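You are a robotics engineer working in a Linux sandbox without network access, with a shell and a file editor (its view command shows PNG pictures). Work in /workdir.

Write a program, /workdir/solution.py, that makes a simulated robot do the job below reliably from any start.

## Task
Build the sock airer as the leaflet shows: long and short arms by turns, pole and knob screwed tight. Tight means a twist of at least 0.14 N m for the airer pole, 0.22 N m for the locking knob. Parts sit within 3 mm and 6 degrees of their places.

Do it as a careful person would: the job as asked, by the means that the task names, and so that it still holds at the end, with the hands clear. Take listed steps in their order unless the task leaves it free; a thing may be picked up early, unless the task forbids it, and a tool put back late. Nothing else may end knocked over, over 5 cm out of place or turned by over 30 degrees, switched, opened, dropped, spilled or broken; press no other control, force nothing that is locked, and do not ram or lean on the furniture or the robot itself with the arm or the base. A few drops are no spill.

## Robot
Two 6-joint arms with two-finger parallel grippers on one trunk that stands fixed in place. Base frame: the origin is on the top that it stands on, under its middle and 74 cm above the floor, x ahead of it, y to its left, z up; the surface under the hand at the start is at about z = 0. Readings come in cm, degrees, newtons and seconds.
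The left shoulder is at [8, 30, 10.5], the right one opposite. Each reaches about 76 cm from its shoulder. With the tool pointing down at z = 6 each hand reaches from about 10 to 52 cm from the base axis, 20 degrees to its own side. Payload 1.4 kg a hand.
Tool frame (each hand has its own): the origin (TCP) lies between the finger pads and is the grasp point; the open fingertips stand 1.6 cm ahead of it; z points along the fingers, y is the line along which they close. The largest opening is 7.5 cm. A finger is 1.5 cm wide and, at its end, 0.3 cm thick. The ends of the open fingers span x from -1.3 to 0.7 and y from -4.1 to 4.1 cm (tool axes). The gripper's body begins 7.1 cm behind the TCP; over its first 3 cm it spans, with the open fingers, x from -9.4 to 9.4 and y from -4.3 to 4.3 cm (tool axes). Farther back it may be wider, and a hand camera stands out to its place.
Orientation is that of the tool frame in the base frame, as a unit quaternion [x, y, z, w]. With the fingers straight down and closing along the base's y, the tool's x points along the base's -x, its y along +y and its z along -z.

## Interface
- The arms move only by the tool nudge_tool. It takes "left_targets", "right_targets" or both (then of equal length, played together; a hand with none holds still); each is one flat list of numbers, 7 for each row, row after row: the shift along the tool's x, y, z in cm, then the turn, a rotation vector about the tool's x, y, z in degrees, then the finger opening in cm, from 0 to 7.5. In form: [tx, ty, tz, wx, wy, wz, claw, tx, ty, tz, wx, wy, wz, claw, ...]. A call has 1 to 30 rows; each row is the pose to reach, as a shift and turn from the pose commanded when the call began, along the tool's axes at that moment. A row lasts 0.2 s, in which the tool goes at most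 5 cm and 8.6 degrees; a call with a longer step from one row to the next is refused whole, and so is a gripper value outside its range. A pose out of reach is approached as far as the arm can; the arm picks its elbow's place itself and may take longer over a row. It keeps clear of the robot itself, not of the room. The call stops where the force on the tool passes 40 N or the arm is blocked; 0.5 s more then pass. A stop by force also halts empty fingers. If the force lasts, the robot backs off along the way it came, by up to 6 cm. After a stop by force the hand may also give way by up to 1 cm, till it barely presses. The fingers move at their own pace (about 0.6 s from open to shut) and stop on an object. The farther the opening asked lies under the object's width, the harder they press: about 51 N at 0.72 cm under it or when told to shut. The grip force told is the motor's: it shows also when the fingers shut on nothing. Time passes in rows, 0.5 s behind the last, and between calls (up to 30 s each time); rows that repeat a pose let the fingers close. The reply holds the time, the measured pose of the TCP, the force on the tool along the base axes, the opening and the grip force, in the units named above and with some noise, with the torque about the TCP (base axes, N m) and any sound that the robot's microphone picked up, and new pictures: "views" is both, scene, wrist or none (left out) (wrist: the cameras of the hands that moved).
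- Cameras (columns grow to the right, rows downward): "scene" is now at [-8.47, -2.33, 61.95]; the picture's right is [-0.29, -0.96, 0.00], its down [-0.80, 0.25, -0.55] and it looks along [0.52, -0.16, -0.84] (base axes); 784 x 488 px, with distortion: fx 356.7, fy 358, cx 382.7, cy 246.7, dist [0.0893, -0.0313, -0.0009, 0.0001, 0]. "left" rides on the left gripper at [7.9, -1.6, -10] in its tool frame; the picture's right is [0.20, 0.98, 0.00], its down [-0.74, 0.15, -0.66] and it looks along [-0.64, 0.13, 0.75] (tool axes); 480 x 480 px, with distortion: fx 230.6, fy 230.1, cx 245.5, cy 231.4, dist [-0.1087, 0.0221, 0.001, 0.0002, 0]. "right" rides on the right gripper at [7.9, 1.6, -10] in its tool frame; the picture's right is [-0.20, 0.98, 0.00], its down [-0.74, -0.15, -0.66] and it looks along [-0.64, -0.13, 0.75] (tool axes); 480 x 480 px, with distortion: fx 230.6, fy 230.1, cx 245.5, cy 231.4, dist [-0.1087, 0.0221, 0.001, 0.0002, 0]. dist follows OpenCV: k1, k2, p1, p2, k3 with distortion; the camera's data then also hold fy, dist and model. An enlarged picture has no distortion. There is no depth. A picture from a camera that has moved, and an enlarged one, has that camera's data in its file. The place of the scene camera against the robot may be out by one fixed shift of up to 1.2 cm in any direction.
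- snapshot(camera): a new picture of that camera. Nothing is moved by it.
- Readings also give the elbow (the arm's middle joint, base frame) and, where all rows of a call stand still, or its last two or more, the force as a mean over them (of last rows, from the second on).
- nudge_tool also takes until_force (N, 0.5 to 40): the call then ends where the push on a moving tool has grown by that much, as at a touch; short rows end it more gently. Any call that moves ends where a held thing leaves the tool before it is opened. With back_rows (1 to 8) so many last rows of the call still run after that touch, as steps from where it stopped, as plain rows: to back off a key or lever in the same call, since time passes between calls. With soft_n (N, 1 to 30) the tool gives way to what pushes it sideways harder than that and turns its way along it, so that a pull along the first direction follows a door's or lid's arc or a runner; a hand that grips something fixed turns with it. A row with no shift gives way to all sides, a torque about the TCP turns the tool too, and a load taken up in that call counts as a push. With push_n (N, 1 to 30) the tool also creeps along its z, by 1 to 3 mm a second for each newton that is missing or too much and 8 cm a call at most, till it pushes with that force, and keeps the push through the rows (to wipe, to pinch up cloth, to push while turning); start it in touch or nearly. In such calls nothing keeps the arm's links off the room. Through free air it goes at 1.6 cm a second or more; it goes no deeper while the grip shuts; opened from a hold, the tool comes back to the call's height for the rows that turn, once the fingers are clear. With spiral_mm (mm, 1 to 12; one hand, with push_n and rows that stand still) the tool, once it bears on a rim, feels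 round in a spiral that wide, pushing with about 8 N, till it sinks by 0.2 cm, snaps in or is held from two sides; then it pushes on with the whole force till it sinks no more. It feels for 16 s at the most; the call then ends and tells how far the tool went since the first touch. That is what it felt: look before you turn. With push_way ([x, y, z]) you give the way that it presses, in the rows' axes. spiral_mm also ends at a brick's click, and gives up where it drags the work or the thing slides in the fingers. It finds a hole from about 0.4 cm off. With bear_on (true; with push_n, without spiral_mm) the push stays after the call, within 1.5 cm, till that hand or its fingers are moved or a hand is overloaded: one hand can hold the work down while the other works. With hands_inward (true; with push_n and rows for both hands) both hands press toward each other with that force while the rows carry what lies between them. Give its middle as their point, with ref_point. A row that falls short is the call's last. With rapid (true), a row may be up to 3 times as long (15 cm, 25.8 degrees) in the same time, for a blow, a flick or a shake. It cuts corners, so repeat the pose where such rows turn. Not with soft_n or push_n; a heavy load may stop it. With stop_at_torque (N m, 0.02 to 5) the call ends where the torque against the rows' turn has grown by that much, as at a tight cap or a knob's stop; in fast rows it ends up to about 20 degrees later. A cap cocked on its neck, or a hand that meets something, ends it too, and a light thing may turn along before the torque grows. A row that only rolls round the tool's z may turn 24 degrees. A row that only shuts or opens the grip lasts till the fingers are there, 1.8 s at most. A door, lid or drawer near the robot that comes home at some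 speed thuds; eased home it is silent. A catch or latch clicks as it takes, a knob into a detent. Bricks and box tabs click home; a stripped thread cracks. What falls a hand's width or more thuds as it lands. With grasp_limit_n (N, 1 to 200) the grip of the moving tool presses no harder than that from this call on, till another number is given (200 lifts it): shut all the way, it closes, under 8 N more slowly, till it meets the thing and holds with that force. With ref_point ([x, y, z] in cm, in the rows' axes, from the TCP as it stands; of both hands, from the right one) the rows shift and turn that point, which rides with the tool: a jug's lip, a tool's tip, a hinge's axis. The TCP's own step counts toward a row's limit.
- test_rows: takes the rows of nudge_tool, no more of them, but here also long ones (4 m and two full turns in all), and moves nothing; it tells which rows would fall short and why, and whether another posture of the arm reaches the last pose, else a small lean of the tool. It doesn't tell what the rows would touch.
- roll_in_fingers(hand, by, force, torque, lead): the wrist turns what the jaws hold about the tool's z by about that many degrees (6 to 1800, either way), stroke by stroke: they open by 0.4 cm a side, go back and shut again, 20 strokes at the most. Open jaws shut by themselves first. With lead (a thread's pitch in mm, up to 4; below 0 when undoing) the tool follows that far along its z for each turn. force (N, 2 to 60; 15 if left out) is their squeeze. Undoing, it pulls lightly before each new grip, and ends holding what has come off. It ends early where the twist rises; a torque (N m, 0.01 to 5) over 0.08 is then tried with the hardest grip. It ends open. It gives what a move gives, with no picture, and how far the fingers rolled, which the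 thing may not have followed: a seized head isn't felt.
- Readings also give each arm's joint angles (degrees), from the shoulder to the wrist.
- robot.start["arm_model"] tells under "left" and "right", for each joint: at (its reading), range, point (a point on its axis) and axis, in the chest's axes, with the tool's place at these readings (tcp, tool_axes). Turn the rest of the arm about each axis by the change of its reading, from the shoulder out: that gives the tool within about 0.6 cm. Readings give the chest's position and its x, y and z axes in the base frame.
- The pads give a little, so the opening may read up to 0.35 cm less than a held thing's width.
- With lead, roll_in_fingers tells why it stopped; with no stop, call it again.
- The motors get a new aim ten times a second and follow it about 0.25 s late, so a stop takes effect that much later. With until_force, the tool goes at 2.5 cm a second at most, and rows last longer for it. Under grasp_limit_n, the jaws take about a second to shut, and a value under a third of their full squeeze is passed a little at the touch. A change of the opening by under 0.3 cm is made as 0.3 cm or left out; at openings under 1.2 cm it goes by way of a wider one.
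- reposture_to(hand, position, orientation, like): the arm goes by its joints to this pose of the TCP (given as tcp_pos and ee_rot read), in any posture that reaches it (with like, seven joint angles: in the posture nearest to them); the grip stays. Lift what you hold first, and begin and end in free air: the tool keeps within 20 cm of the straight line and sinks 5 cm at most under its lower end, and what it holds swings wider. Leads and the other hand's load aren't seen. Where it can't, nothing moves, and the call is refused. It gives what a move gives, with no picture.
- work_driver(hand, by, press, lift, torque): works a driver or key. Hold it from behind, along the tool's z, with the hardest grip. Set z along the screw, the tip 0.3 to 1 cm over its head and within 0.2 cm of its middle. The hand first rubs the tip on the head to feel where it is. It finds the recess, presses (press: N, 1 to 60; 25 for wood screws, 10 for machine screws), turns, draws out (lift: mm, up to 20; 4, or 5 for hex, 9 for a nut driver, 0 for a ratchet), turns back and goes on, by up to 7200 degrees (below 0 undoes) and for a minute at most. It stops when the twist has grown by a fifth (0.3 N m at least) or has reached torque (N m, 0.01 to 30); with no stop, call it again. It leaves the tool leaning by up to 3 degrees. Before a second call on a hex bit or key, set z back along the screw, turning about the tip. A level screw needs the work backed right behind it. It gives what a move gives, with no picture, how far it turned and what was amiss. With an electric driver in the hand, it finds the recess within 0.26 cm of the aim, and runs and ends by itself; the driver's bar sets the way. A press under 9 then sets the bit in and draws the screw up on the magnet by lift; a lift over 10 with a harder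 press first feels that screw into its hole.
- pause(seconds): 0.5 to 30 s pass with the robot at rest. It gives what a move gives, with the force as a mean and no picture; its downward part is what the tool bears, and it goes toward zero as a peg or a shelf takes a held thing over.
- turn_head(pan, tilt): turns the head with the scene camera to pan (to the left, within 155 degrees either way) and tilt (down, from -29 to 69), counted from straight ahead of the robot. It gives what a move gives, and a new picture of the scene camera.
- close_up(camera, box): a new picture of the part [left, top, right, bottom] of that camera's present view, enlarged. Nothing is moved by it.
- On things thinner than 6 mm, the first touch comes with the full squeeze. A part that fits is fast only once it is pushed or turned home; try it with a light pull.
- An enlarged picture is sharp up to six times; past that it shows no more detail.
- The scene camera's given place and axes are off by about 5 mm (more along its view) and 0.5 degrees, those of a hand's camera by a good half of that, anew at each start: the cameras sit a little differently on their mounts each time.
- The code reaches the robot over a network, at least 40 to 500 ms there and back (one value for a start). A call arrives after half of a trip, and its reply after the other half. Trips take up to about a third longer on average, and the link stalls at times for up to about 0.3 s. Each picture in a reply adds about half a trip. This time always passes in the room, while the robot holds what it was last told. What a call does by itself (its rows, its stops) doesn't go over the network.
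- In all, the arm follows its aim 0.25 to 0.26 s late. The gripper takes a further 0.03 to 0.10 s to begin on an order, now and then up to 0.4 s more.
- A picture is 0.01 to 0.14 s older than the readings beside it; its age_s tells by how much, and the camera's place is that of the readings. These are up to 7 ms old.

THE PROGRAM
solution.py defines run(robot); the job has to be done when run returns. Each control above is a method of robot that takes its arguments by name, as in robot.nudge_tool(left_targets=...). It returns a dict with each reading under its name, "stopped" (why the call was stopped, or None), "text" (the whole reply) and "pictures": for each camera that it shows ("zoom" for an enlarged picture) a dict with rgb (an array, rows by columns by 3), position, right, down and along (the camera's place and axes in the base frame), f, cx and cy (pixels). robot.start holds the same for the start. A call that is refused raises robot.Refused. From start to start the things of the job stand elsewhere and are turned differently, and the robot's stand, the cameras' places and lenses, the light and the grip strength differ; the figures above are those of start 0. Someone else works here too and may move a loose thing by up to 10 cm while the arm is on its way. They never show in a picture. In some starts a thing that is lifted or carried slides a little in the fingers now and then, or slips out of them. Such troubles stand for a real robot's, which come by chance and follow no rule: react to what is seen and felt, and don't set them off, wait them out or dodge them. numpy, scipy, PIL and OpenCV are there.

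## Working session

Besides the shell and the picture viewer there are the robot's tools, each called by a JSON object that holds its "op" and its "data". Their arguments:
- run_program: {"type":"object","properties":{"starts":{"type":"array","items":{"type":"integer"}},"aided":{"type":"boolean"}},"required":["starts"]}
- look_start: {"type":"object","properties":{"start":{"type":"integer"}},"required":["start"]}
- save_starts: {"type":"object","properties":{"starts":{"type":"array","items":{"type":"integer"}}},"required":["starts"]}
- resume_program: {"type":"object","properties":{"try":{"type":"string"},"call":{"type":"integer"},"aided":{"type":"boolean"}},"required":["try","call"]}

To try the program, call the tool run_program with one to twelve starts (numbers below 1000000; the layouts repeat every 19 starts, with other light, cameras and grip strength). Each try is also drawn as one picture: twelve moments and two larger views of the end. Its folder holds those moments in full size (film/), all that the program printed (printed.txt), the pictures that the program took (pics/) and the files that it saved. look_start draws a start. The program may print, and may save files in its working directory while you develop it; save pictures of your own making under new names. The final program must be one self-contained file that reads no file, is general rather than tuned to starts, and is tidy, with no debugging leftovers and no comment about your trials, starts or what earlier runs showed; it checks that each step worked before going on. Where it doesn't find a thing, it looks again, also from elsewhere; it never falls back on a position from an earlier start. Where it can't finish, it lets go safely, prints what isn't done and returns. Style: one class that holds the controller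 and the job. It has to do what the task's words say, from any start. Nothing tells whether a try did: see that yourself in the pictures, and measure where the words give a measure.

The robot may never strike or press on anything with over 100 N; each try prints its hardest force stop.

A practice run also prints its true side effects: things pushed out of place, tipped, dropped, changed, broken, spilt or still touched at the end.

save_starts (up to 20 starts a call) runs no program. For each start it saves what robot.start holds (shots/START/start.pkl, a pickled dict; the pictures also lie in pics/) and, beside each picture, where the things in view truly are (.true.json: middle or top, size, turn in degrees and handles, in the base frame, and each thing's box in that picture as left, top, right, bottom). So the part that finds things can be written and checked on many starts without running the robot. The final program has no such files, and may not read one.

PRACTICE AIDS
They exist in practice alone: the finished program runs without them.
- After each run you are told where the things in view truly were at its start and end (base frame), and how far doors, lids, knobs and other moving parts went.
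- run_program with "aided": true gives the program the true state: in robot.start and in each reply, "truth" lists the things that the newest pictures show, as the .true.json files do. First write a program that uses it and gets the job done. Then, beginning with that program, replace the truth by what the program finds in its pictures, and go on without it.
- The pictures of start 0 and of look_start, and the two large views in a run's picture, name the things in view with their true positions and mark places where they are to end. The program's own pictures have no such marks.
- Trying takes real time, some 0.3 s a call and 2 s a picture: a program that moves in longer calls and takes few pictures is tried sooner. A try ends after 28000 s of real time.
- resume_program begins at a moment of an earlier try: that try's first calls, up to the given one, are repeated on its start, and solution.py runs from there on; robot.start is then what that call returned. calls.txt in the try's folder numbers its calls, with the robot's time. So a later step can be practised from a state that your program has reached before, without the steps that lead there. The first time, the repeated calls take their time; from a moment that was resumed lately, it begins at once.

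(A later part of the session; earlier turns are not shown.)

```bash
cd /workdir; ls; cat dev/p1_geometry.py
```

```text
dev
mont.py
pics
runs
shots
solution.py
start0
"""Builds the sock airer: pole, hub, four long arms, four short arms, cover and knob.

The parts are found by fitting models of their edges to enlarged pictures. One Kalman filter
holds the poses of all parts and the errors of the arms and cameras, so every look also
calibrates the robot. Lengths are in cm; angles are in degrees unless they are rotation vectors.
"""
from types import SimpleNamespace

import cv2
import numpy as np
from numpy.linalg import inv, norm
from scipy.spatial import ConvexHull
from scipy.spatial.transform import Rotation

HANDS = ("left", "right")
JOINTS = [0, 1, 3, 4, 5, 6]
UP = np.array([0.0, 0.0, 1.0])
OPEN = 7.5

# Heights on the parts, from each part's underside.
FOOT_BOSS, FOOT_TOP = 3.31, 4.56
POLE_SHOULDER, POLE_NECK, POLE_TOP = 13.0, 17.64, 18.84
HUB_SILL, HUB_TOP = 2.15, 3.14
COVER_FLANGE, COVER_TOP = 0.31, 1.22
KNOB_TOP = 3.1
# An arm's origin is the top of its root end; x runs along it.
ARM_BAR, ARM_TAB, ARM_WIDTH = 1.185, 3.08, 0.862
ARM_LENGTH = {"long": 14.185, "short": 10.75}
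ARM_ROOT = 1.26
RACK_TOP, RACK_PITCH = 4.2, 4.4


# ---------------------------------------------------------------- poses

def unit(v):
    return v / norm(v, axis=-1, keepdims=True)


def rot(vector):
    return cv2.Rodrigues(np.asarray(vector, float))[0]


def pose(rotation=None, position=(0, 0, 0)):
    m = np.eye(4)
    if rotation is not None:
        m[:3, :3] = rotation
    m[:3, 3] = position
    return m


def shift(x=0.0, y=0.0, z=0.0):
    return pose(None, (x, y, z))


def turn(axis, degrees):
    return pose(rot(np.eye(3)["xyz".index(axis)] * np.radians(degrees)))


def from_step(step):
    """Pose from a rotation vector and a shift."""
    return pose(rot(step[:3]), step[3:])


def to_step(m):
    return np.r_[Rotation.from_matrix(m[:3, :3]).as_rotvec(), m[:3, 3]]


def apply(m, points):
    return np.asarray(points, float) @ m[:3, :3].T + m[:3, 3]


def adjoint(m):
    r = m[:3, :3]
    return np.block([[r, 0 * r], [np.cross(m[:3, 3], r.T).T, r]])


def heading(m):
    return np.degrees(np.arctan2(m[1, 0], m[0, 0]))


def lean(m):
    return np.degrees(np.arccos(np.clip(m[2, 2], -1, 1)))


def wrap(angle, period=360.0):
    return (angle + period / 2) % period - period / 2


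def upright(position, yaw=0.0):
    return shift(*position) @ turn("z", yaw)


def tool_pose(position, yaw, tilt):
    """Fingers down, swung forward by tilt toward the heading yaw, closing across it."""
    return upright(position, yaw) @ turn("y", 180 - tilt)


def tool_yaw(m):
    return np.degrees(np.arctan2(-m[0, 1], m[1, 1]))


def between(a, b, t):
    spin = to_step(inv(a) @ b)[:3]
    return pose(a[:3, :3] @ rot(spin * t), a[:3, 3] + t * (b[:3, 3] - a[:3, 3]))


# ---------------------------------------------------------------- models of the parts
# A shape has edge samples (point, tangent, normals of both faces) and convex solids (planes).

def hull(points):
    return np.unique(np.round(ConvexHull(points).equations, 6), axis=0)


def box(x, y, z):
    return hull([[a, b, c] for a in x for b in y for c in z])


def circle(count):
    a = np.arange(count) * 2 * np.pi / count
    return np.c_[np.cos(a), np.sin(a)]


def loft(outline, profile):
    """A solid made by scaling an outline along a profile of (scale, z)."""
    v = np.array([[[s * x, s * y, z] for x, y in outline] for s, z in profile])
    after = np.roll(v, -1, 1)
    side = unit(np.cross(after[:-1] - v[:-1], v[1:] - v[:-1]))
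    cap = np.zeros_like(v[:1]) + UP
    faces = np.concatenate([-cap, side, cap])
    lines = np.vstack([np.dstack([v, after, faces[:-1], faces[1:]]).reshape(-1, 12),
                       np.dstack([v[:-1], v[1:], side, np.roll(side, 1, 1)]).reshape(-1, 12)])
    counts = np.maximum(1, np.round(norm(lines[:, 3:6] - lines[:, :3], axis=1) / 0.14).astype(int))
    t = np.concatenate([(np.arange(n) + 0.5) / n for n in counts])[:, None]
    lines = np.repeat(lines, counts, 0)
    run = lines[:, 3:6] - lines[:, :3]
    edges = np.hstack([lines[:, :3] + t * run, unit(run), lines[:, 6:]])
    return edges, hull(v[:, ::1 + len(outline) // 24].reshape(-1, 3))


def lathe(*profile):
    return loft(circle(64), profile)


def rounded(radius, z, fillet):
    return [(radius - fillet * (1 - np.cos(a)), z - fillet * (1 - np.sin(a)))
            for a in np.radians([0, 25, 50, 75])]


def part_of(piece, low=-np.inf, high=np.inf):
    edges, solid = piece
    return edges[(edges[:, 2] > low + 1e-6) & (edges[:, 2] < high - 1e-6)], solid


def bore(radius, z):
    edges = part_of(lathe((radius, z - 0.1), (radius, z)), low=z - 0.01)[0]
    edges[:, 6:9] *= -1
    return edges, None


def make_shape(pieces, width, fillet=0.0, period=0.0):
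    """period is the turn about z after which the part looks the same (0: round, 360: never)."""
    edges = np.vstack([e for e, _ in pieces])
    low, high = edges[:, :3].min(0), edges[:, :3].max(0)
    return SimpleNamespace(edges=edges, solids=[s for _, s in pieces if s is not None], width=width,
                           fillet=fillet, period=period, middle=(low + high) / 2,
                           radius=norm(edges[:, :3] - (low + high) / 2, axis=1).max())


def hub_shape():
    half, radius, pocket = 0.497, 2.888, 2.083
    rim = np.sqrt(radius ** 2 - half ** 2)
    tooth = np.array([[half / np.tan(np.pi / 8), half], [rim, half], radius * circle(16)[1],
                      turn("z", 45)[:2, :2] @ [rim, -half]])
    sill = np.array([[pocket, -half], [rim, -half], [rim, half], [pocket, half]])
    pieces = [part_of(lathe((1.219, HUB_SILL), (1.219, HUB_TOP)), low=HUB_SILL), bore(0.629, HUB_TOP)]
    outline = []
    for k in range(8):
        spin = turn("z", 45 * k)[:2, :2].T
        outline += list(tooth[1:] @ spin)
        pieces.append(part_of(loft(tooth @ spin, [(1, HUB_SILL), (1, HUB_TOP)]), low=HUB_SILL))
        pieces.append((part_of(loft(sill @ spin, [(1, 2), (1, HUB_SILL)]), low=HUB_SILL - 0.01)[0], None))
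    pieces.append(part_of(loft(outline, [(1, 0), (1, HUB_SILL)]), high=HUB_SILL))
    return make_shape(pieces, 5.75, fillet=0.016, period=45)


def arm_shape(length):
    tab = [(0, 0), (0, 0.15 - ARM_TAB), (0.15, -ARM_TAB), (0.637, -ARM_TAB), (0.787, 0.15 - ARM_TAB)]
    lip = [(length, 0.68), (length - 0.475, 0.68), (length - 0.99, 0)]
    bar = [(0, 0), (0, -ARM_BAR), (length, -ARM_BAR), (length, 0)]
    across = [(1, -ARM_WIDTH / 2), (1, ARM_WIDTH / 2)]
    stand = turn("x", 90)[:3, :3].T
    edges = loft(tab + [(0.787, -ARM_BAR), bar[2]] + lip, across)[0]
    pieces = [((edges.reshape(-1, 4, 3) @ stand).reshape(-1, 12), None)]
    for outline in (tab + [(0.787, 0)], bar, [bar[3]] + lip):
        planes = loft(outline, across)[1]
        pieces.append((edges[:0], np.c_[planes[:, :3] @ stand, planes[:, 3]]))
    return make_shape(pieces, 0.88, fillet=0.036, period=360)


def make_shapes():
    lobes = circle(48) * (1 - 0.0325 * (1 - np.cos(np.arange(48) * np.pi / 3)))[:, None]
    return {
        "foot": make_shape([
            lathe((8.217, 0), (8.497, 0.28), *rounded(8.497, 1.325, 0.3), (1.59, 2.36)),
            lathe((1.59, 2.36), (1.59, FOOT_BOSS)),
            lathe((0.392, FOOT_BOSS), (0.392, FOOT_TOP - 0.127), (0.265, FOOT_TOP))], 17),
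        "pole": make_shape([
            lathe((1.254, 0), *rounded(1.254, POLE_SHOULDER, 0.11)),
            lathe((0.6, POLE_SHOULDER), (0.6, POLE_NECK - 0.12), (0.48, POLE_NECK)),
            lathe((0.278, POLE_NECK), (0.278, POLE_TOP - 0.1), (0.18, POLE_TOP))], 2.5),
        "cover": make_shape([
            lathe((2.888, 0), (2.888, COVER_FLANGE)),
            lathe((1.494, COVER_FLANGE), (1.494, COVER_TOP)), bore(0.629, COVER_TOP)], 3.0, fillet=0.018),
        "knob": make_shape([
            lathe((1.088, 0), (1.088, 1.564)),
            loft(lobes, [(1.762, 1.564), *rounded(1.762, 2.815, 0.273), (0.8, 3.055), (0.1, KNOB_TOP)])],
            3.35, period=45),
        "hub": hub_shape(),
        "long": arm_shape(ARM_LENGTH["long"]),
        "short": arm_shape(ARM_LENGTH["short"]),
    }


def gripper_solids(opening):
    """The fingers and the gripper's body in the tool frame, a little oversize."""
    finger = np.array([[0.9, -0.05, 1.8], [-1.0, -0.05, 1.8], [0.9, 0.35, 1.8], [-1.0, 0.35, 1.8],
                       [0.5, 2.7, -4.6], [0.9, -0.05, -6.6], [0.9, 2.7, -6.6], [-6.5, -0.05, -6.6],
                       [-4.5, 2.7, -6.6]]) + [0, opening / 2, 0]
    return [hull(finger), hull(finger * [1, -1, 1]), box((-9, 0.9), (-5, 5), (-16, -5.9))]


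# ---------------------------------------------------------------- pictures

def camera_pose(picture):
    axes = np.c_[picture["right"], picture["down"], picture["along"]]
    return pose(Rotation.from_matrix(axes).as_matrix(), picture["position"])


def project(picture, points):
    """Pixels of points given in the camera's frame."""
    depth = np.maximum(points[..., 2], 0.1)
    x, y = points[..., 0] / depth, points[..., 1] / depth
    if "dist" in picture:
        k1, k2, p1, p2, _ = picture["dist"]
        r2 = np.minimum(x * x + y * y, 3)
        gain = 1 + k1 * r2 + k2 * r2 * r2
        x, y = (x * gain + 2 * p1 * x * y + p2 * (r2 + 2 * x * x),
                y * gain + p1 * (r2 + 2 * y * y) + 2 * p2 * x * y)
    return np.stack([picture["f"] * x + picture["cx"], picture.get("fy", picture["f"]) * y + picture["cy"]], -1)


def hidden(planes, eye, points):
    """Which lines of sight pass through a convex solid."""
    rays = points - eye
    slope = rays @ planes[:, :3].T
    cross = -(planes[:, :3] @ eye + planes[:, 3]) / np.where(np.abs(slope) < 1e-9, 1e-9, slope)
    enter = np.where(slope <= -1e-9, cross, 0).max(1, initial=0)
    leave = np.where(slope > -1e-9, cross, 1).min(1, initial=1)
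    return (leave - enter) * norm(rays, axis=1) > 0.12


def contour(shape, seen_from, picture, screens=()):
    """Points and tangents of the edges that show. seen_from: the part in the camera's frame;
    screens: (solids, their frame in the camera's) of whatever may be in front."""
    eye = inv(seen_from)[:3, 3]
    e = shape.edges
    sight = eye - e[:, :3]
    front, back = (sight * e[:, 6:9]).sum(1) > 0, (sight * e[:, 9:]).sum(1) > 0
    sharp = (e[:, 6:9] * e[:, 9:]).sum(1) < 0.75
    keep = np.flatnonzero((front != back) | (sharp & front))
    local = apply(seen_from, e[keep, :3])
    pixels = project(picture, local)
    inside = (local[:, 2] > 1) & (pixels > 4).all(1) & (pixels < np.array(picture["rgb"].shape[1::-1]) - 5).all(1)
    keep, pixels = keep[inside], pixels[inside]
    for solids, frame in [(shape.solids, seen_from), *screens]:
        back_to = inv(frame)
        points = apply(back_to @ seen_from, e[keep, :3])
        for planes in solids:
            shown = ~hidden(planes, back_to[:3, 3], points)
            keep, pixels, points = keep[shown], pixels[shown], points[shown]
    keep = keep[np.unique(np.round(pixels / 3) @ [1, 4096], return_index=True)[1]]
    e, sight = e[keep], sight[keep]
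    bisector = e[:, 6:9] + e[:, 9:]
    graze = unit(np.cross(e[:, 3:6], sight))
    graze *= np.sign((graze * bisector).sum(1, keepdims=True))
    outward = np.where((front != back)[keep, None], graze, unit(bisector))
    inset = outward - 2 * bisector / np.maximum((bisector ** 2).sum(1, keepdims=True), 2)
    return e[:, :3] + shape.fillet * sharp[keep, None] * inset, e[:, 3:6]


def outline_pixels(points, tangents, seen_from, picture):
    """Pixels of edge points, their normals, and how they move along those with the part's pose."""
    local = apply(seen_from, points)
    pixels = project(picture, local)
    slopes = np.stack([project(picture, local + 1e-3 * a) - pixels for a in seen_from[:3, :3].T], 2) / 1e-3
    along = unit(np.einsum("nij,nj->ni", slopes, tangents) + 1e-9)
    normals = np.c_[-along[:, 1], along[:, 0]]
    pull = np.einsum("ni,nij->nj", normals, slopes)
    return pixels, normals, np.c_[np.cross(points, pull), pull]


def find_edges(image, pixels, normals, reach):
    """Offset to the likeliest edge along each normal, and whether there is one."""
    steps = np.arange(-reach - 3, reach + 4)
    aside = np.c_[-normals[:, 1], normals[:, 0]][:, None, None] * np.linspace(-3, 3, 5)[:, None]
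    grid = pixels[:, None, None] + normals[:, None, None] * steps[:, None, None] + aside
    grid = grid.astype(np.float32).reshape(len(pixels), -1, 2)
    strip = cv2.remap(image, grid[..., 0], grid[..., 1], cv2.INTER_LINEAR, borderMode=cv2.BORDER_REPLICATE)
    strip = strip.reshape(len(pixels), len(steps), 5, 3).mean(2)
    slope = norm(2 * (strip[:, 3:-1] - strip[:, 1:-3]) + strip[:, 4:] - strip[:, :-4], axis=2) / 8
    middle, steps = slope[:, 1:-1], steps[3:-3]
    peaks = (middle >= slope[:, :-2]) & (middle > slope[:, 2:]) & (middle > 2)
    merit = peaks * np.sqrt(middle) * np.exp(-0.5 * (steps / (0.6 * reach)) ** 2)
    best, rows = merit.argmax(1), np.arange(len(pixels))
    before, top, after = (slope[rows, best + k] for k in range(3))
    fine = np.clip(0.5 * (before - after) / np.minimum(before - 2 * top + after, -1e-6), -0.5, 0.5)
    return steps[best] + fine, merit[rows, best] > 0


def edge_distances(rgb):
    """For each of 12 directions, every pixel's distance to an edge that runs that way."""
    smooth = cv2.GaussianBlur(rgb, (0, 0), 1.2)
    dx, dy = cv2.Sobel(smooth, cv2.CV_16S, 1, 0), cv2.Sobel(smooth, cv2.CV_16S, 0, 1)
    edges = cv2.Canny(dx, dy, 14, 28, L2gradient=True) > 0
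    channel = np.hypot(dx, dy).argmax(2)[..., None]
    angle = np.arctan2(np.take_along_axis(dy, channel, 2), np.take_along_axis(dx, channel, 2))[..., 0]
    return np.stack([cv2.distanceTransform(
        np.uint8(~(edges & (np.abs(np.sin(angle - k * np.pi / 12)) < 0.26))), cv2.DIST_L2, 3) for k in range(12)])


def search_pose(points, tangents, seen_from, spread, picture, distances):
    """Annealed random search for the step (in the part's frame, within the covariance spread)
    that lays the edges onto the picture's. Gives that step and its merit."""
    rng = np.random.default_rng(0)
    chosen = rng.permutation(len(points))[:150]
    points = points[chosen]
    normals = outline_pixels(points, tangents[chosen], seen_from, picture)[1]
    direction = np.round(np.arctan2(normals[:, 1], normals[:, 0]) / (np.pi / 12)).astype(int) % 12
    root = np.linalg.cholesky(spread + 1e-9 * np.eye(6))
    size = np.array(distances.shape[:0:-1])

    def pixels(trials):
        steps = trials @ root.T
        moved = points @ Rotation.from_rotvec(steps[:, :3]).as_matrix().transpose(0, 2, 1) + steps[:, None, 3:]
        return project(picture, apply(seen_from, moved))

    sway = (pixels(0.01 * np.eye(6)) - pixels(np.zeros((1, 6)))).reshape(6, -1) / 0.01
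    sway = sway @ sway.T / len(points)
    blur = max(np.sqrt(np.trace(sway)) / 5, 2)
    trials = 1.3 * rng.normal(size=(1500, 6))
    while True:
        at = np.round(pixels(trials)).astype(int)
        clipped = np.clip(at, 0, size - 1)
        gap = distances[direction, clipped[..., 1], clipped[..., 0]]
        merit = ((at == clipped).all(2) / (1 + (gap / blur) ** 2)).mean(1) - 0.003 * (trials ** 2).sum(1)
        best = trials[np.argsort(-merit)[:60]]
        if blur < 1.6:
            return root @ best[0], merit.max()
        blur *= 0.84
        jitter = np.linalg.cholesky(inv(6 * np.eye(6) + sway / (0.6 * blur) ** 2))
        trials = np.vstack([best, np.repeat(best, 12, 0) + rng.normal(size=(720, 6)) @ jitter.T])


def sigmas(tilt, yaw, across, height):
    """Standard deviations of a pose, as a step."""
    return np.r_[np.radians([tilt, tilt, yaw]), across, across, height]


class Setback(Exception):
    """A step did not work out."""
```

```bash
cd /workdir; cat dev/p2_core.py; cat dev/build.sh; cat dev/dbg.py; cat dev/rec.py; cat solution.py
```

```text
class SockAirer:
    """The robot's controller and the job."""

    SLACK = sigmas(0.2, 0.2, 0.07, 0.07)

    def __init__(self, robot):
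        self.robot = robot
        self.now = robot.start
        self.lenses = dict(robot.start["pictures"])
        self.shapes = make_shapes()
        self.parts = {}
        self.slots = {}
        self.x = np.zeros(0)
        self.cov = np.zeros((0, 0))
        self.arms = {hand: self.make_arm(hand) for hand in HANDS}
        self.add_state("scene", sigmas(0.5, 0.5, 0.8, 1.0))

    # ------------------------------------------------------------ the arms' geometry

    def make_arm(self, hand):
        model, chest = self.now["arm_model"][hand], np.array(self.now["chest position"])
        arm = SimpleNamespace(
            zero=np.array(model["at"])[JOINTS], limits=np.array(model["range"])[JOINTS],
            points=np.array(model["point"])[JOINTS] + chest, axes=unit(np.array(model["axis"])[JOINTS]),
            tool=pose(Rotation.from_matrix(np.transpose(model["tool_axes"])).as_matrix(), model["tcp"] + chest),
            angles=np.array(self.now[hand + "_joint angles"])[JOINTS], read=self.read_pose(hand), grip=OPEN)
        arm.limits[2, 0] = 20
        arm.mount = inv(arm.read) @ camera_pose(self.lenses[hand])
        self.add_state(hand + " base", sigmas(0.8, 0.5, 0.8, 0.5))
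        self.add_state(hand + " joints", np.radians([0.7, 0.7, 1, 3, 3, 2.5]))
        self.add_state(hand + " gains", np.full(6, 0.007))
        self.add_state(hand + " slack", self.SLACK)
        self.add_state(hand + " mount", sigmas(0.3, 0.3, 0.15, 0.2))
        return arm

    def read_pose(self, hand):
        return pose(Rotation.from_quat(self.now[hand + "_ee_rot"]).as_matrix(), self.now[hand + "_tcp_pos"])

    def forward(self, hand, angles):
        """The tool's pose at these joint angles, and the joints' points and axes."""
        arm, chain, points, axes = self.arms[hand], np.eye(4), [], []
        for point, axis, angle in zip(arm.points, arm.axes, np.radians(angles - arm.zero)):
            points.append(apply(chain, point))
            axes.append(chain[:3, :3] @ axis)
            spin = rot(axis * angle)
            chain = chain @ pose(spin, point - spin @ point)
        return chain @ arm.tool, np.array(points), np.array(axes)

    def joint_errors(self, hand, angles):
        return (np.degrees(self.state(hand + " joints"))
                + self.state(hand + " gains") * (angles - self.arms[hand].zero))

    def inverse(self, hand, goal, seed=None):
        """Joint readings that truly put the tool at goal, and the degrees left to the nearest limit."""
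        arm = self.arms[hand]
        goal = inv(self.base_error(hand)) @ goal @ inv(from_step(self.state(hand + " slack")))
        if seed is None:
            seed = [self.bearing(hand, goal[:3, 3]) * arm.axes[0, 2], 15, 85, 65, 90, 0]
        angles = np.array(seed, float)
        for _ in range(40):
            tool, points, axes = self.forward(hand, angles + self.joint_errors(hand, angles))
            miss = np.r_[goal[:3, 3] - tool[:3, 3], 20 * cv2.Rodrigues(goal[:3, :3] @ tool[:3, :3].T)[0][:, 0]]
            if np.abs(miss).max() < 2e-3:
                return angles, min((angles - arm.limits[:, 0]).min(), (arm.limits[:, 1] - angles).min())
            slopes = np.vstack([np.cross(axes, tool[:3, 3] - points).T, 20 * axes.T])
            step = np.degrees(np.linalg.solve(slopes.T @ slopes + 0.3 * np.eye(6), slopes.T @ miss))
            angles += step * min(1, 15 / np.abs(step).max())
            angles[2] = max(angles[2], 15)
        return angles, -90.0

    def base_error(self, hand):
        base = shift(*self.arms[hand].points[0])
        return base @ from_step(self.state(hand + " base")) @ inv(base)

    def bearing(self, hand, position):
        offset = np.asarray(position)[:2] - self.arms[hand].points[0, :2]
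        return np.degrees(np.arctan2(offset[1], offset[0]))

    # ------------------------------------------------------------ the filter

    def add_state(self, name, sigma):
        """Starts a block of six unknowns afresh."""
        if name not in self.slots:
            self.slots[name] = slice(len(self.x), len(self.x) + 6)
            self.x, self.cov = np.pad(self.x, (0, 6)), np.pad(self.cov, (0, 6))
        at = self.slots[name]
        self.x[at] = self.cov[at] = self.cov[:, at] = 0
        self.loosen(name, sigma)

    def loosen(self, name, sigma):
        at = self.slots[name]
        self.cov[at, at] += np.diag(np.square(sigma))

    def state(self, name):
        return self.x[self.slots[name]]

    def put(self, name, parent, relative, sigma):
        """Notes a part as standing free (parent None), in a hand or on another part."""
        self.parts[name] = SimpleNamespace(shape=self.shapes[name.split()[0]], parent=parent, pose=relative)
        self.add_state(name, sigma)

    def frame(self, name):
        """True pose of a hand, camera or part, and its twist for each unknown."""
        twists = np.zeros((6, len(self.x)))
        if name is None:
            return np.eye(4), twists
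        if name in HANDS:
            arm, base = self.arms[name], self.base_error(name)
            tool, points, axes = self.forward(name, arm.angles + self.joint_errors(name, arm.angles))
            joints = adjoint(base) @ np.vstack([axes.T, np.cross(points, axes).T])
            twists[:, self.slots[name + " base"]] = adjoint(base @ shift(*arm.points[0]))
            twists[:, self.slots[name + " joints"]] = joints
            twists[:, self.slots[name + " gains"]] = joints * np.radians(arm.angles - arm.zero)
            before, own = base @ tool @ inv(self.forward(name, arm.angles)[0]) @ arm.read, name + " slack"
        elif name == "scene camera":
            before, own = camera_pose(self.lenses["scene"]), "scene"
        elif name.endswith(" camera"):
            hand = name.split()[0]
            before, twists = self.frame(hand)
            before, own = before @ self.arms[hand].mount, hand + " mount"
        else:
            before, twists = self.frame(self.parts[name].parent)
            before, own = before @ self.parts[name].pose, name
        result = before @ from_step(self.state(own))
        twists[:, self.slots[own]] = adjoint(result)
        return result, twists

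    def where(self, name):
        return self.frame(name)[0]

    def relation(self, name, viewer):
        """A frame as seen from another, and its step (in its own axes) for each unknown."""
        (part, part_twists), (eye, eye_twists) = self.frame(name), self.frame(viewer)
        return inv(eye) @ part, adjoint(inv(part)) @ (part_twists - eye_twists)

    def solve(self, prior, slopes, weight, pull):
        """Kalman step for the evidence exp(pull.s - s.weight.s / 2) on the steps s = slopes (x - self.x)."""
        gain = self.cov @ slopes.T @ inv(np.eye(len(pull)) + weight @ slopes @ self.cov @ slopes.T)
        self.x = prior + gain @ (pull + weight @ slopes @ (self.x - prior))
        cov = self.cov - gain @ weight @ slopes @ self.cov
        return (cov + cov.T) / 2

    def screens(self, camera, name):
        """What may hide the part from the camera."""
        back = inv(self.where(camera + " camera"))
        found = [(gripper_solids(self.now[h + "_opening"]), back @ self.where(h)) for h in HANDS]
        shape = self.parts[name].shape
        target = apply(back @ self.where(name), shape.middle)
        for other, part in self.parts.items():
            frame = back @ self.where(other)
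            middle = apply(frame, part.shape.middle)
            nearest = target * np.clip(middle @ target / (target @ target), 0, 1)
            if other != name and norm(middle - nearest) < part.shape.radius + shape.radius:
                found.append((part.shape.solids, frame))
        return found

    def edges_of(self, name, camera, picture):
        seen_from = self.relation(name, camera + " camera")[0]
        return contour(self.parts[name].shape, seen_from, picture, self.screens(camera, name))

    def lock_on(self, camera, picture, names, prior):
        """Coarse search, part by part, for a start of the fine fit."""
        cov, distances = self.cov, None
        for name in names:
            shape = self.parts[name].shape
            seen_from, slopes = self.relation(name, camera + " camera")
            spread = slopes @ self.cov @ slopes.T
            points, tangents = self.edges_of(name, camera, picture)
            if len(points) < 25:
                continue
            sway = outline_pixels(points, tangents, seen_from, picture)[2]
            if np.percentile(((sway @ spread) * sway).sum(1), 80) < 1.5 ** 2:
                continue
            if distances is None:
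                distances = edge_distances(picture["rgb"])
            step, merit = search_pose(points, tangents, seen_from, spread, picture, distances)
            if shape.period == 45 and spread[2, 2] > np.radians(8) ** 2:
                screens = self.screens(camera, name)
                narrow = np.diag([1, 1, np.radians(5) / np.sqrt(spread[2, 2]), 1, 1, 1])
                for yaw in (-18, -9, 0, 9, 18):
                    start = seen_from @ turn("z", yaw)
                    back = adjoint(turn("z", -yaw)) @ narrow
                    other, better = search_pose(*contour(shape, start, picture, screens), start,
                                                back @ spread @ back.T, picture, distances)
                    if better > merit:
                        step, merit = to_step(turn("z", yaw) @ from_step(other)), better
            weight = sway.T @ sway * 3 / len(sway)
            self.cov = self.solve(self.x, slopes, weight, weight @ step)
        self.cov = cov

    def fit(self, camera, picture, names, need=0.4):
        """Fits the parts to a picture. The first must match well enough, or nothing is changed.
        Gives the share of each part's edges that was found."""
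        prior, image = self.x.copy(), picture["rgb"].astype(np.float32)
        self.lock_on(camera, picture, names, prior)
        shares, cov, edges = dict.fromkeys(names, 0.0), self.cov, {}
        for lap, reach in enumerate((7, 5, 4, 4, 3, 3)):
            if lap in (0, 3):
                edges = {n: self.edges_of(n, camera, picture) for n in names
                         if lap == 0 or shares[n] > 0.6 * need}
                edges = {n: e for n, e in edges.items() if len(e[0]) >= 25}
            if names[0] not in edges:
                break
            slopes, weight, pull = [], np.zeros((6 * len(edges),) * 2), []
            for k, (name, (points, tangents)) in enumerate(edges.items()):
                seen_from, slope = self.relation(name, camera + " camera")
                pixels, normals, sway = outline_pixels(points, tangents, seen_from, picture)
                offsets, found = find_edges(image, pixels, normals, reach)
                blur = 0.4 ** 2 + (0.008 * norm(sway[:, 3:], axis=1)) ** 2
                trust = found / (1 + offsets ** 2 / (blur + (reach / 5) ** 2)) / blur * min(0.25, 40 / len(points))
                shares[name] = np.mean(found & (np.abs(offsets) < 0.6 + np.sqrt(blur)))
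                weight[6 * k:6 * k + 6, 6 * k:6 * k + 6] = sway.T @ (trust[:, None] * sway)
                pull.append(sway.T @ (trust * offsets))
                slopes.append(slope)
            cov = self.solve(prior, np.vstack(slopes), weight, np.concatenate(pull))
        change = self.x - prior
        surprise = np.sqrt(change @ np.linalg.solve(self.cov + 1e-12 * np.eye(len(change)), change))
        self.note(camera, picture, shares, surprise)
        if names[0] not in edges or shares[names[0]] < need or surprise > 8:
            self.x = prior
            return {}
        self.cov = cov
        for name, part in self.parts.items():
            part.pose = part.pose @ from_step(self.state(name))
            self.x[self.slots[name]] = 0
        return {n: s for n, s in shares.items() if s >= need}

    def note(self, *what):
        pass

    def enlarge(self, camera, points, margin):
        """An enlarged picture round these points, or None where they are out of view."""
        lens = self.lenses[camera]
        local = apply(inv(self.where(camera + " camera")), np.atleast_2d(points))
        pixels = project(lens, local)
        size = np.array(lens["rgb"].shape[1::-1])
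        pad = lens["f"] * margin / np.maximum(local[:, 2:], 3)
        low, high = np.maximum((pixels - pad).min(0), 0), np.minimum((pixels + pad).max(0), size)
        if (high - low).min() < 12:
            return None
        half = np.maximum(high - low, size / 6) / 2
        middle = np.clip((low + high) / 2, half, size - half)
        window = [int(round(v)) for v in np.r_[middle - half, middle + half]]
        picture = self.robot.close_up(camera=camera, box=window)["pictures"]["zoom"]
        if camera in HANDS:
            self.arms[camera].read = camera_pose(picture) @ inv(self.arms[camera].mount)
        return picture

    def look(self, camera, names, points=None, margin=1.0, need=0.4):
        """Fits the parts to an enlarged picture of the points, or else of the whole first part."""
        if points is None:
            points = apply(self.where(names[0]), self.parts[names[0]].shape.edges[::20, :3])
        picture = self.enlarge(camera, points, margin)
        return {} if picture is None else self.fit(camera, picture, names, need)

    # ------------------------------------------------------------ moving

    def take_readings(self, reply):
        self.now = reply
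        for hand, arm in self.arms.items():
            angles = np.array(reply[hand + "_joint angles"])[JOINTS]
            travel = norm(angles - arm.angles)
            arm.angles, arm.read = angles, self.read_pose(hand)
            if travel > 0.15:
                keep, at = np.exp(-0.01 - travel / 50), self.slots[hand + " slack"]
                self.x[at] *= keep
                self.cov[at] *= keep
                self.cov[:, at] *= keep
                self.loosen(hand + " slack", self.SLACK * np.sqrt(1 - keep ** 2))

    def send(self, hand, rows, **options):
        """Plays rows of (true pose, opening). Gives the reason where the robot stopped."""
        arm = self.arms[hand]
        angles, reads = arm.angles, []
        for goal, _ in rows:
            angles, room = self.inverse(hand, goal, angles)
            if room < -2:
                raise Setback(f"the {hand} hand can't reach {goal[:3, 3].round(1)}")
            reads.append(self.forward(hand, angles)[0])
        start = arm.read
        for first in range(0, len(rows), 30):
            targets = []
            for read, (_, arm.grip) in zip(reads[first:first + 30], rows[first:first + 30]):
                step = to_step(inv(start) @ read)
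                targets += [*step[3:], *np.degrees(step[:3]), arm.grip]
            start = read
            self.take_readings(self.robot.nudge_tool(
                **{hand + "_targets": [round(float(v), 4) for v in targets]}, **options))
            if self.now["stopped"]:
                break
        return self.now["stopped"]

    def pace(self, poses, speed, spin=7.0):
        """Poses one row apart along straight legs, with a soft start and end."""
        steps = [to_step(inv(a) @ b) for a, b in zip(poses, poses[1:])]
        marks = np.cumsum([0] + [max(norm(s[3:]) / speed, np.degrees(norm(s[:3])) / spin, 1e-6) for s in steps])
        count = int(np.ceil(marks[-1] + (1.4 if marks[-1] > 0.6 else 0)))
        strides = np.minimum(1, 0.4 * np.minimum(np.arange(1, count + 1), np.arange(count, 0, -1)))
        result = []
        for mark in np.cumsum(strides) / strides.sum() * marks[-1]:
            leg = min(np.searchsorted(marks, mark, "right"), len(steps)) - 1
            result.append(between(poses[leg], poses[leg + 1], (mark - marks[leg]) / (marks[leg + 1] - marks[leg])))
        return result

    def move(self, hand, *goals, speed=2.5, grip=None, **options):
        """Takes the tool through true poses; speed is in cm for a row."""
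        grip = self.arms[hand].grip if grip is None else grip
        return self.send(hand, [(p, grip) for p in self.pace([self.where(hand), *goals], speed)], **options)

    def set_grip(self, hand, opening, force=None):
        self.arms[hand].grip = opening
        options = {} if force is None else {"grasp_limit_n": force}
        self.take_readings(self.robot.nudge_tool(**{hand + "_targets": [0, 0, 0, 0, 0, 0, opening]}, **options))
        return self.now[hand + "_opening"]

    def settle(self, hand, goal, point=None, tolerance=(0.05, 0.05, 0.08), tries=6):
        """Works against the joints' friction till a point of the tool (given where it is to be) is
        at its place. The tolerance is along the hand's heading, across it and upward."""
        point = goal[:3, 3] if point is None else point
        axes = turn("z", tool_yaw(goal))[:3, :3]
        for attempt in range(tries + 1):
            here = self.where(hand)
            miss = point - apply(here @ inv(goal), point)
            askew = np.degrees(norm(to_step(inv(here) @ goal)[:3]))
            if (np.abs(miss @ axes) <= tolerance).all() and askew < 1:
                return True
            if attempt < tries:
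                self.move(hand, goal if askew > 0.6 else shift(*0.8 * miss) @ here, speed=1.0)
        return False

#!/bin/bash
cd /workdir/dev; cat p1_geometry.py p2_core.py p3_job.py > airer.py
import os,json
from airer import *
from rec import Rec
np.set_printoptions(linewidth=200,suppress=True)
NAMES={'airer hub':'hub','hub cover':'cover','airer pole':'pole','locking knob':'knob','airer foot':'foot'}
class Dev(SockAirer):
    verbose=1; out='ov'
    def note(s,camera,picture,shares,surprise):
        n=s.robot.n
        print(f'[{n}] fit {camera} x{picture["f"]/s.lenses[camera]["f"]:.1f}',' '.join(f'{k}:{v:.2f}' for k,v in shares.items()),f'sur {surprise:.1f}')
        if s.robot.robot is not None and n<=s.robot.upto: return
        im=picture['rgb'][:,:,::-1].copy()
        for k,name in enumerate(shares):
            pts,_=s.edges_of(name,camera,picture)
            for a in project(picture,apply(s.relation(name,camera+' camera')[0],pts)): cv2.circle(im,(int(a[0]*16),int(a[1]*16)),10,[(0,0,255),(0,255,0),(0,255,255)][min(k,2)],-1,cv2.LINE_AA,4)
        os.makedirs(s.out,exist_ok=True); cv2.imwrite(f'{s.out}/{n:04d}.jpg',im)
    def show(s,name,rel=None):
        m,g=s.relation(name,rel); st=to_step(m); sd=np.sqrt(np.diag(g@s.cov@g.T))
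        print(f'   {name}@{rel}',st[3:].round(2),np.degrees(st[:3]).round(1),'sd',sd[3:].round(3),np.degrees(sd[:3]).round(2))
    def truth(s,*names):
        for t in s.now.get('truth') or []:
            if any(n in t['name'] for n in names): print('   TRUE',t['name'],t['centre'],t['yaw'],t['tilt'],t['foot_top_z'])
    def feel(s,tag='',h='right'):
        r=s.now; print(f'[{s.robot.n}] {tag} t={r["time_s"]} tcp',s.where(h)[:3,3].round(2),'F',r[h+'_contact_force'],'T',r[h+'_wrist_torque'],'o',r[h+'_opening'],'g',r[h+'_grip_force'],r['stopped'] or '',*[l for l in r['text'].split('\n') if not l.startswith(('left_','right_','chest','head','time','right j','left j','truth'))])
    def seed_from_truth(s):
        cnt={'long':0,'short':0}; rng=np.random.default_rng(1)
        for t in s.robot.start['truth']:
            c=np.array(t['centre']); k=t['name'].split()[0]
            if t['name'] in NAMES:
                n=NAMES[t['name']]; s.put(n,None,upright([*(c[:2]+rng.normal(size=2)*.3),t['foot_top_z'][0]]),sigmas(.05,13 if n in('hub','knob') else 0,1,.01))
            elif k in cnt:
                s.put(f'{k} {cnt[k]}',None,upright([c[0]-t['size'][0]/2,c[1],RACK_TOP]),sigmas(.3,1,.7,.02)); cnt[k]+=1
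"""development only: record replies / replay them"""
import pickle,os,cv2,numpy as np,copy
class Refused(Exception): pass
def strip(r):
    r=dict(r)
    if 'pictures' in r: r['pictures']={c:{k:v for k,v in p.items() if k!='rgb'} for c,p in r['pictures'].items()}
    return r
class Rec:
    """wraps the robot; log entries: (name,kw,reply|exception text,picture files)"""
    def __init__(s,robot,replay=None,upto=0):
        s.robot=robot; s.Refused=robot.Refused if robot else Refused
        s.old=load(replay) if replay else None; s.upto=upto; s.n=0
        s.f=open('log.pkl','wb') if robot else None
        if s.old: s.start=fill(s.old[0]); s.put(s.old[0])
        else: s.start=robot.start; s.put(s.entry('start',{},robot.start))
    def entry(s,name,kw,r):
        files={}
        for c,p in (r.get('pictures') or {}).items():
            os.makedirs('img',exist_ok=True)
            files[c]=os.path.abspath(f'img/{s.n:04d}_{c}.png'); cv2.imwrite(files[c],p['rgb'][:,:,::-1],[cv2.IMWRITE_PNG_COMPRESSION,1])
        return (name,kw,strip(r),files)
    def put(s,e):
        if s.f: pickle.dump(e,s.f); s.f.flush()
    def __getattr__(s,name):
        def call(**kw):
            s.n+=1
            if s.old and s.n<=s.upto:
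                if s.n>=len(s.old): raise SystemExit('log ends')
                e=s.old[s.n]
                if e[0]!=name: raise SystemExit(f'replay diverges at {s.n}: {name} vs {e[0]}')
                s.put(e)
                if isinstance(e[2],str): raise s.Refused(e[2])
                return fill(e)
            if s.robot is None: raise SystemExit('replay done')
            try: r=getattr(s.robot,name)(**kw)
            except s.Refused as x:
                s.put((name,kw,str(x),{})); raise
            s.put(s.entry(name,kw,r)); return r
        return call
def load(run):
    import glob
    d=glob.glob(f'/workdir/runs/{int(run):03d}_*')[0]
    L=[]
    with open(d+'/log.pkl','rb') as f:
        while True:
            try: L.append(pickle.load(f))
            except EOFError: return L
def fill(e):
    r=copy.deepcopy(e[2])
    for c,f in e[3].items(): r['pictures'][c]['rgb']=cv2.imread(f)[:,:,::-1].copy()
    return r
import sys; sys.path.insert(0,'/workdir/dev')
from dbg import *
def run(robot):
    s=Dev(Rec(robot)); s.seed_from_truth(); h='right'
    for n in ('foot','long 1','pole','hub'): s.look('scene',[n]+([f'long {k}' for k in (0,2,3)] if n=='long 1' else []),margin=2); s.show(n)
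    f=s.where('foot')[:3,3]; az=s.bearing(h,f)
    s.move(h,tool_pose(s.where(h)[:3,3]+[0,0,4],0,20),tool_pose(f+[0,0,17],az,25))
    s.look(h,['foot'],margin=2); s.look(h,['foot'],[f+[0,0,3]],margin=3); s.show('foot'); s.show(h)
    p=s.where('pole')[:3,3]; yaw=s.bearing(h,p)
    G=lambda: tool_pose(s.where('pole')[:3,3]+[0,0,11.8],yaw,35)
    back=lambda d: shift(*apply(turn('z',yaw),[-d,0,0]))
    s.move(h,back(9)@G()); s.look(h,['pole'],margin=2); s.show('pole')
    s.move(h,back(3)@G()); s.look(h,['pole'],margin=1); s.show('pole')
    s.move(h,G(),speed=1); s.look(h,['pole'],margin=1); s.show('pole'); s.settle(h,G()); s.feel('at')
    s.set_grip(h,0,40); s.feel('shut')
    s.put('pole',h,s.relation('pole',h)[0],sigmas(2,0,.25,.2)); s.show('pole',h)
    s.move(h,shift(z=5)@s.where(h),speed=1); s.feel('lift')
    s.look(h,['pole'],margin=1); s.show('pole',h)
    s.look(h,['pole'],[s.where('pole')[:3,3]],margin=2); s.show('pole',h)
    def goal(z,yaw):
        rel=s.relation('pole',h)[0]; g=upright(s.where('foot')[:3,3]+[0,0,z])@inv(rel)
        return upright(s.where('foot')[:3,3]+[0,0,z],yaw-tool_yaw(g))@inv(rel)
    s.move(h,shift(z=2)@s.where(h),goal(8,az),goal(FOOT_TOP+.8,az+50))
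    f=s.where('foot')[:3,3]
    for k in range(2):
        s.look(h,['foot','pole'],[f+[0,0,3],f+[0,0,6]],margin=2.2); s.show('pole','foot')
        print(s.settle(h,goal(FOOT_TOP+.2,az+50),f+[0,0,FOOT_TOP+.2])); s.feel(); s.show('pole','foot')
    s.look(h,['foot','pole'],[f+[0,0,3],f+[0,0,6]],margin=2.2); s.show('pole','foot')
    for k in range(5):
        s.move(h,shift(z=-.15)@s.where(h)); s.feel('down'); s.show('pole','foot')
    s.loosen('pole',sigmas(1,0,.1,.1))
    s.look(h,['foot','pole'],[f+[0,0,3],f+[0,0,6]],margin=2.2); s.show('pole','foot'); s.truth('pole','foot')
    s.now=s.robot.snapshot(camera='scene'); s.truth('pole','foot')
```

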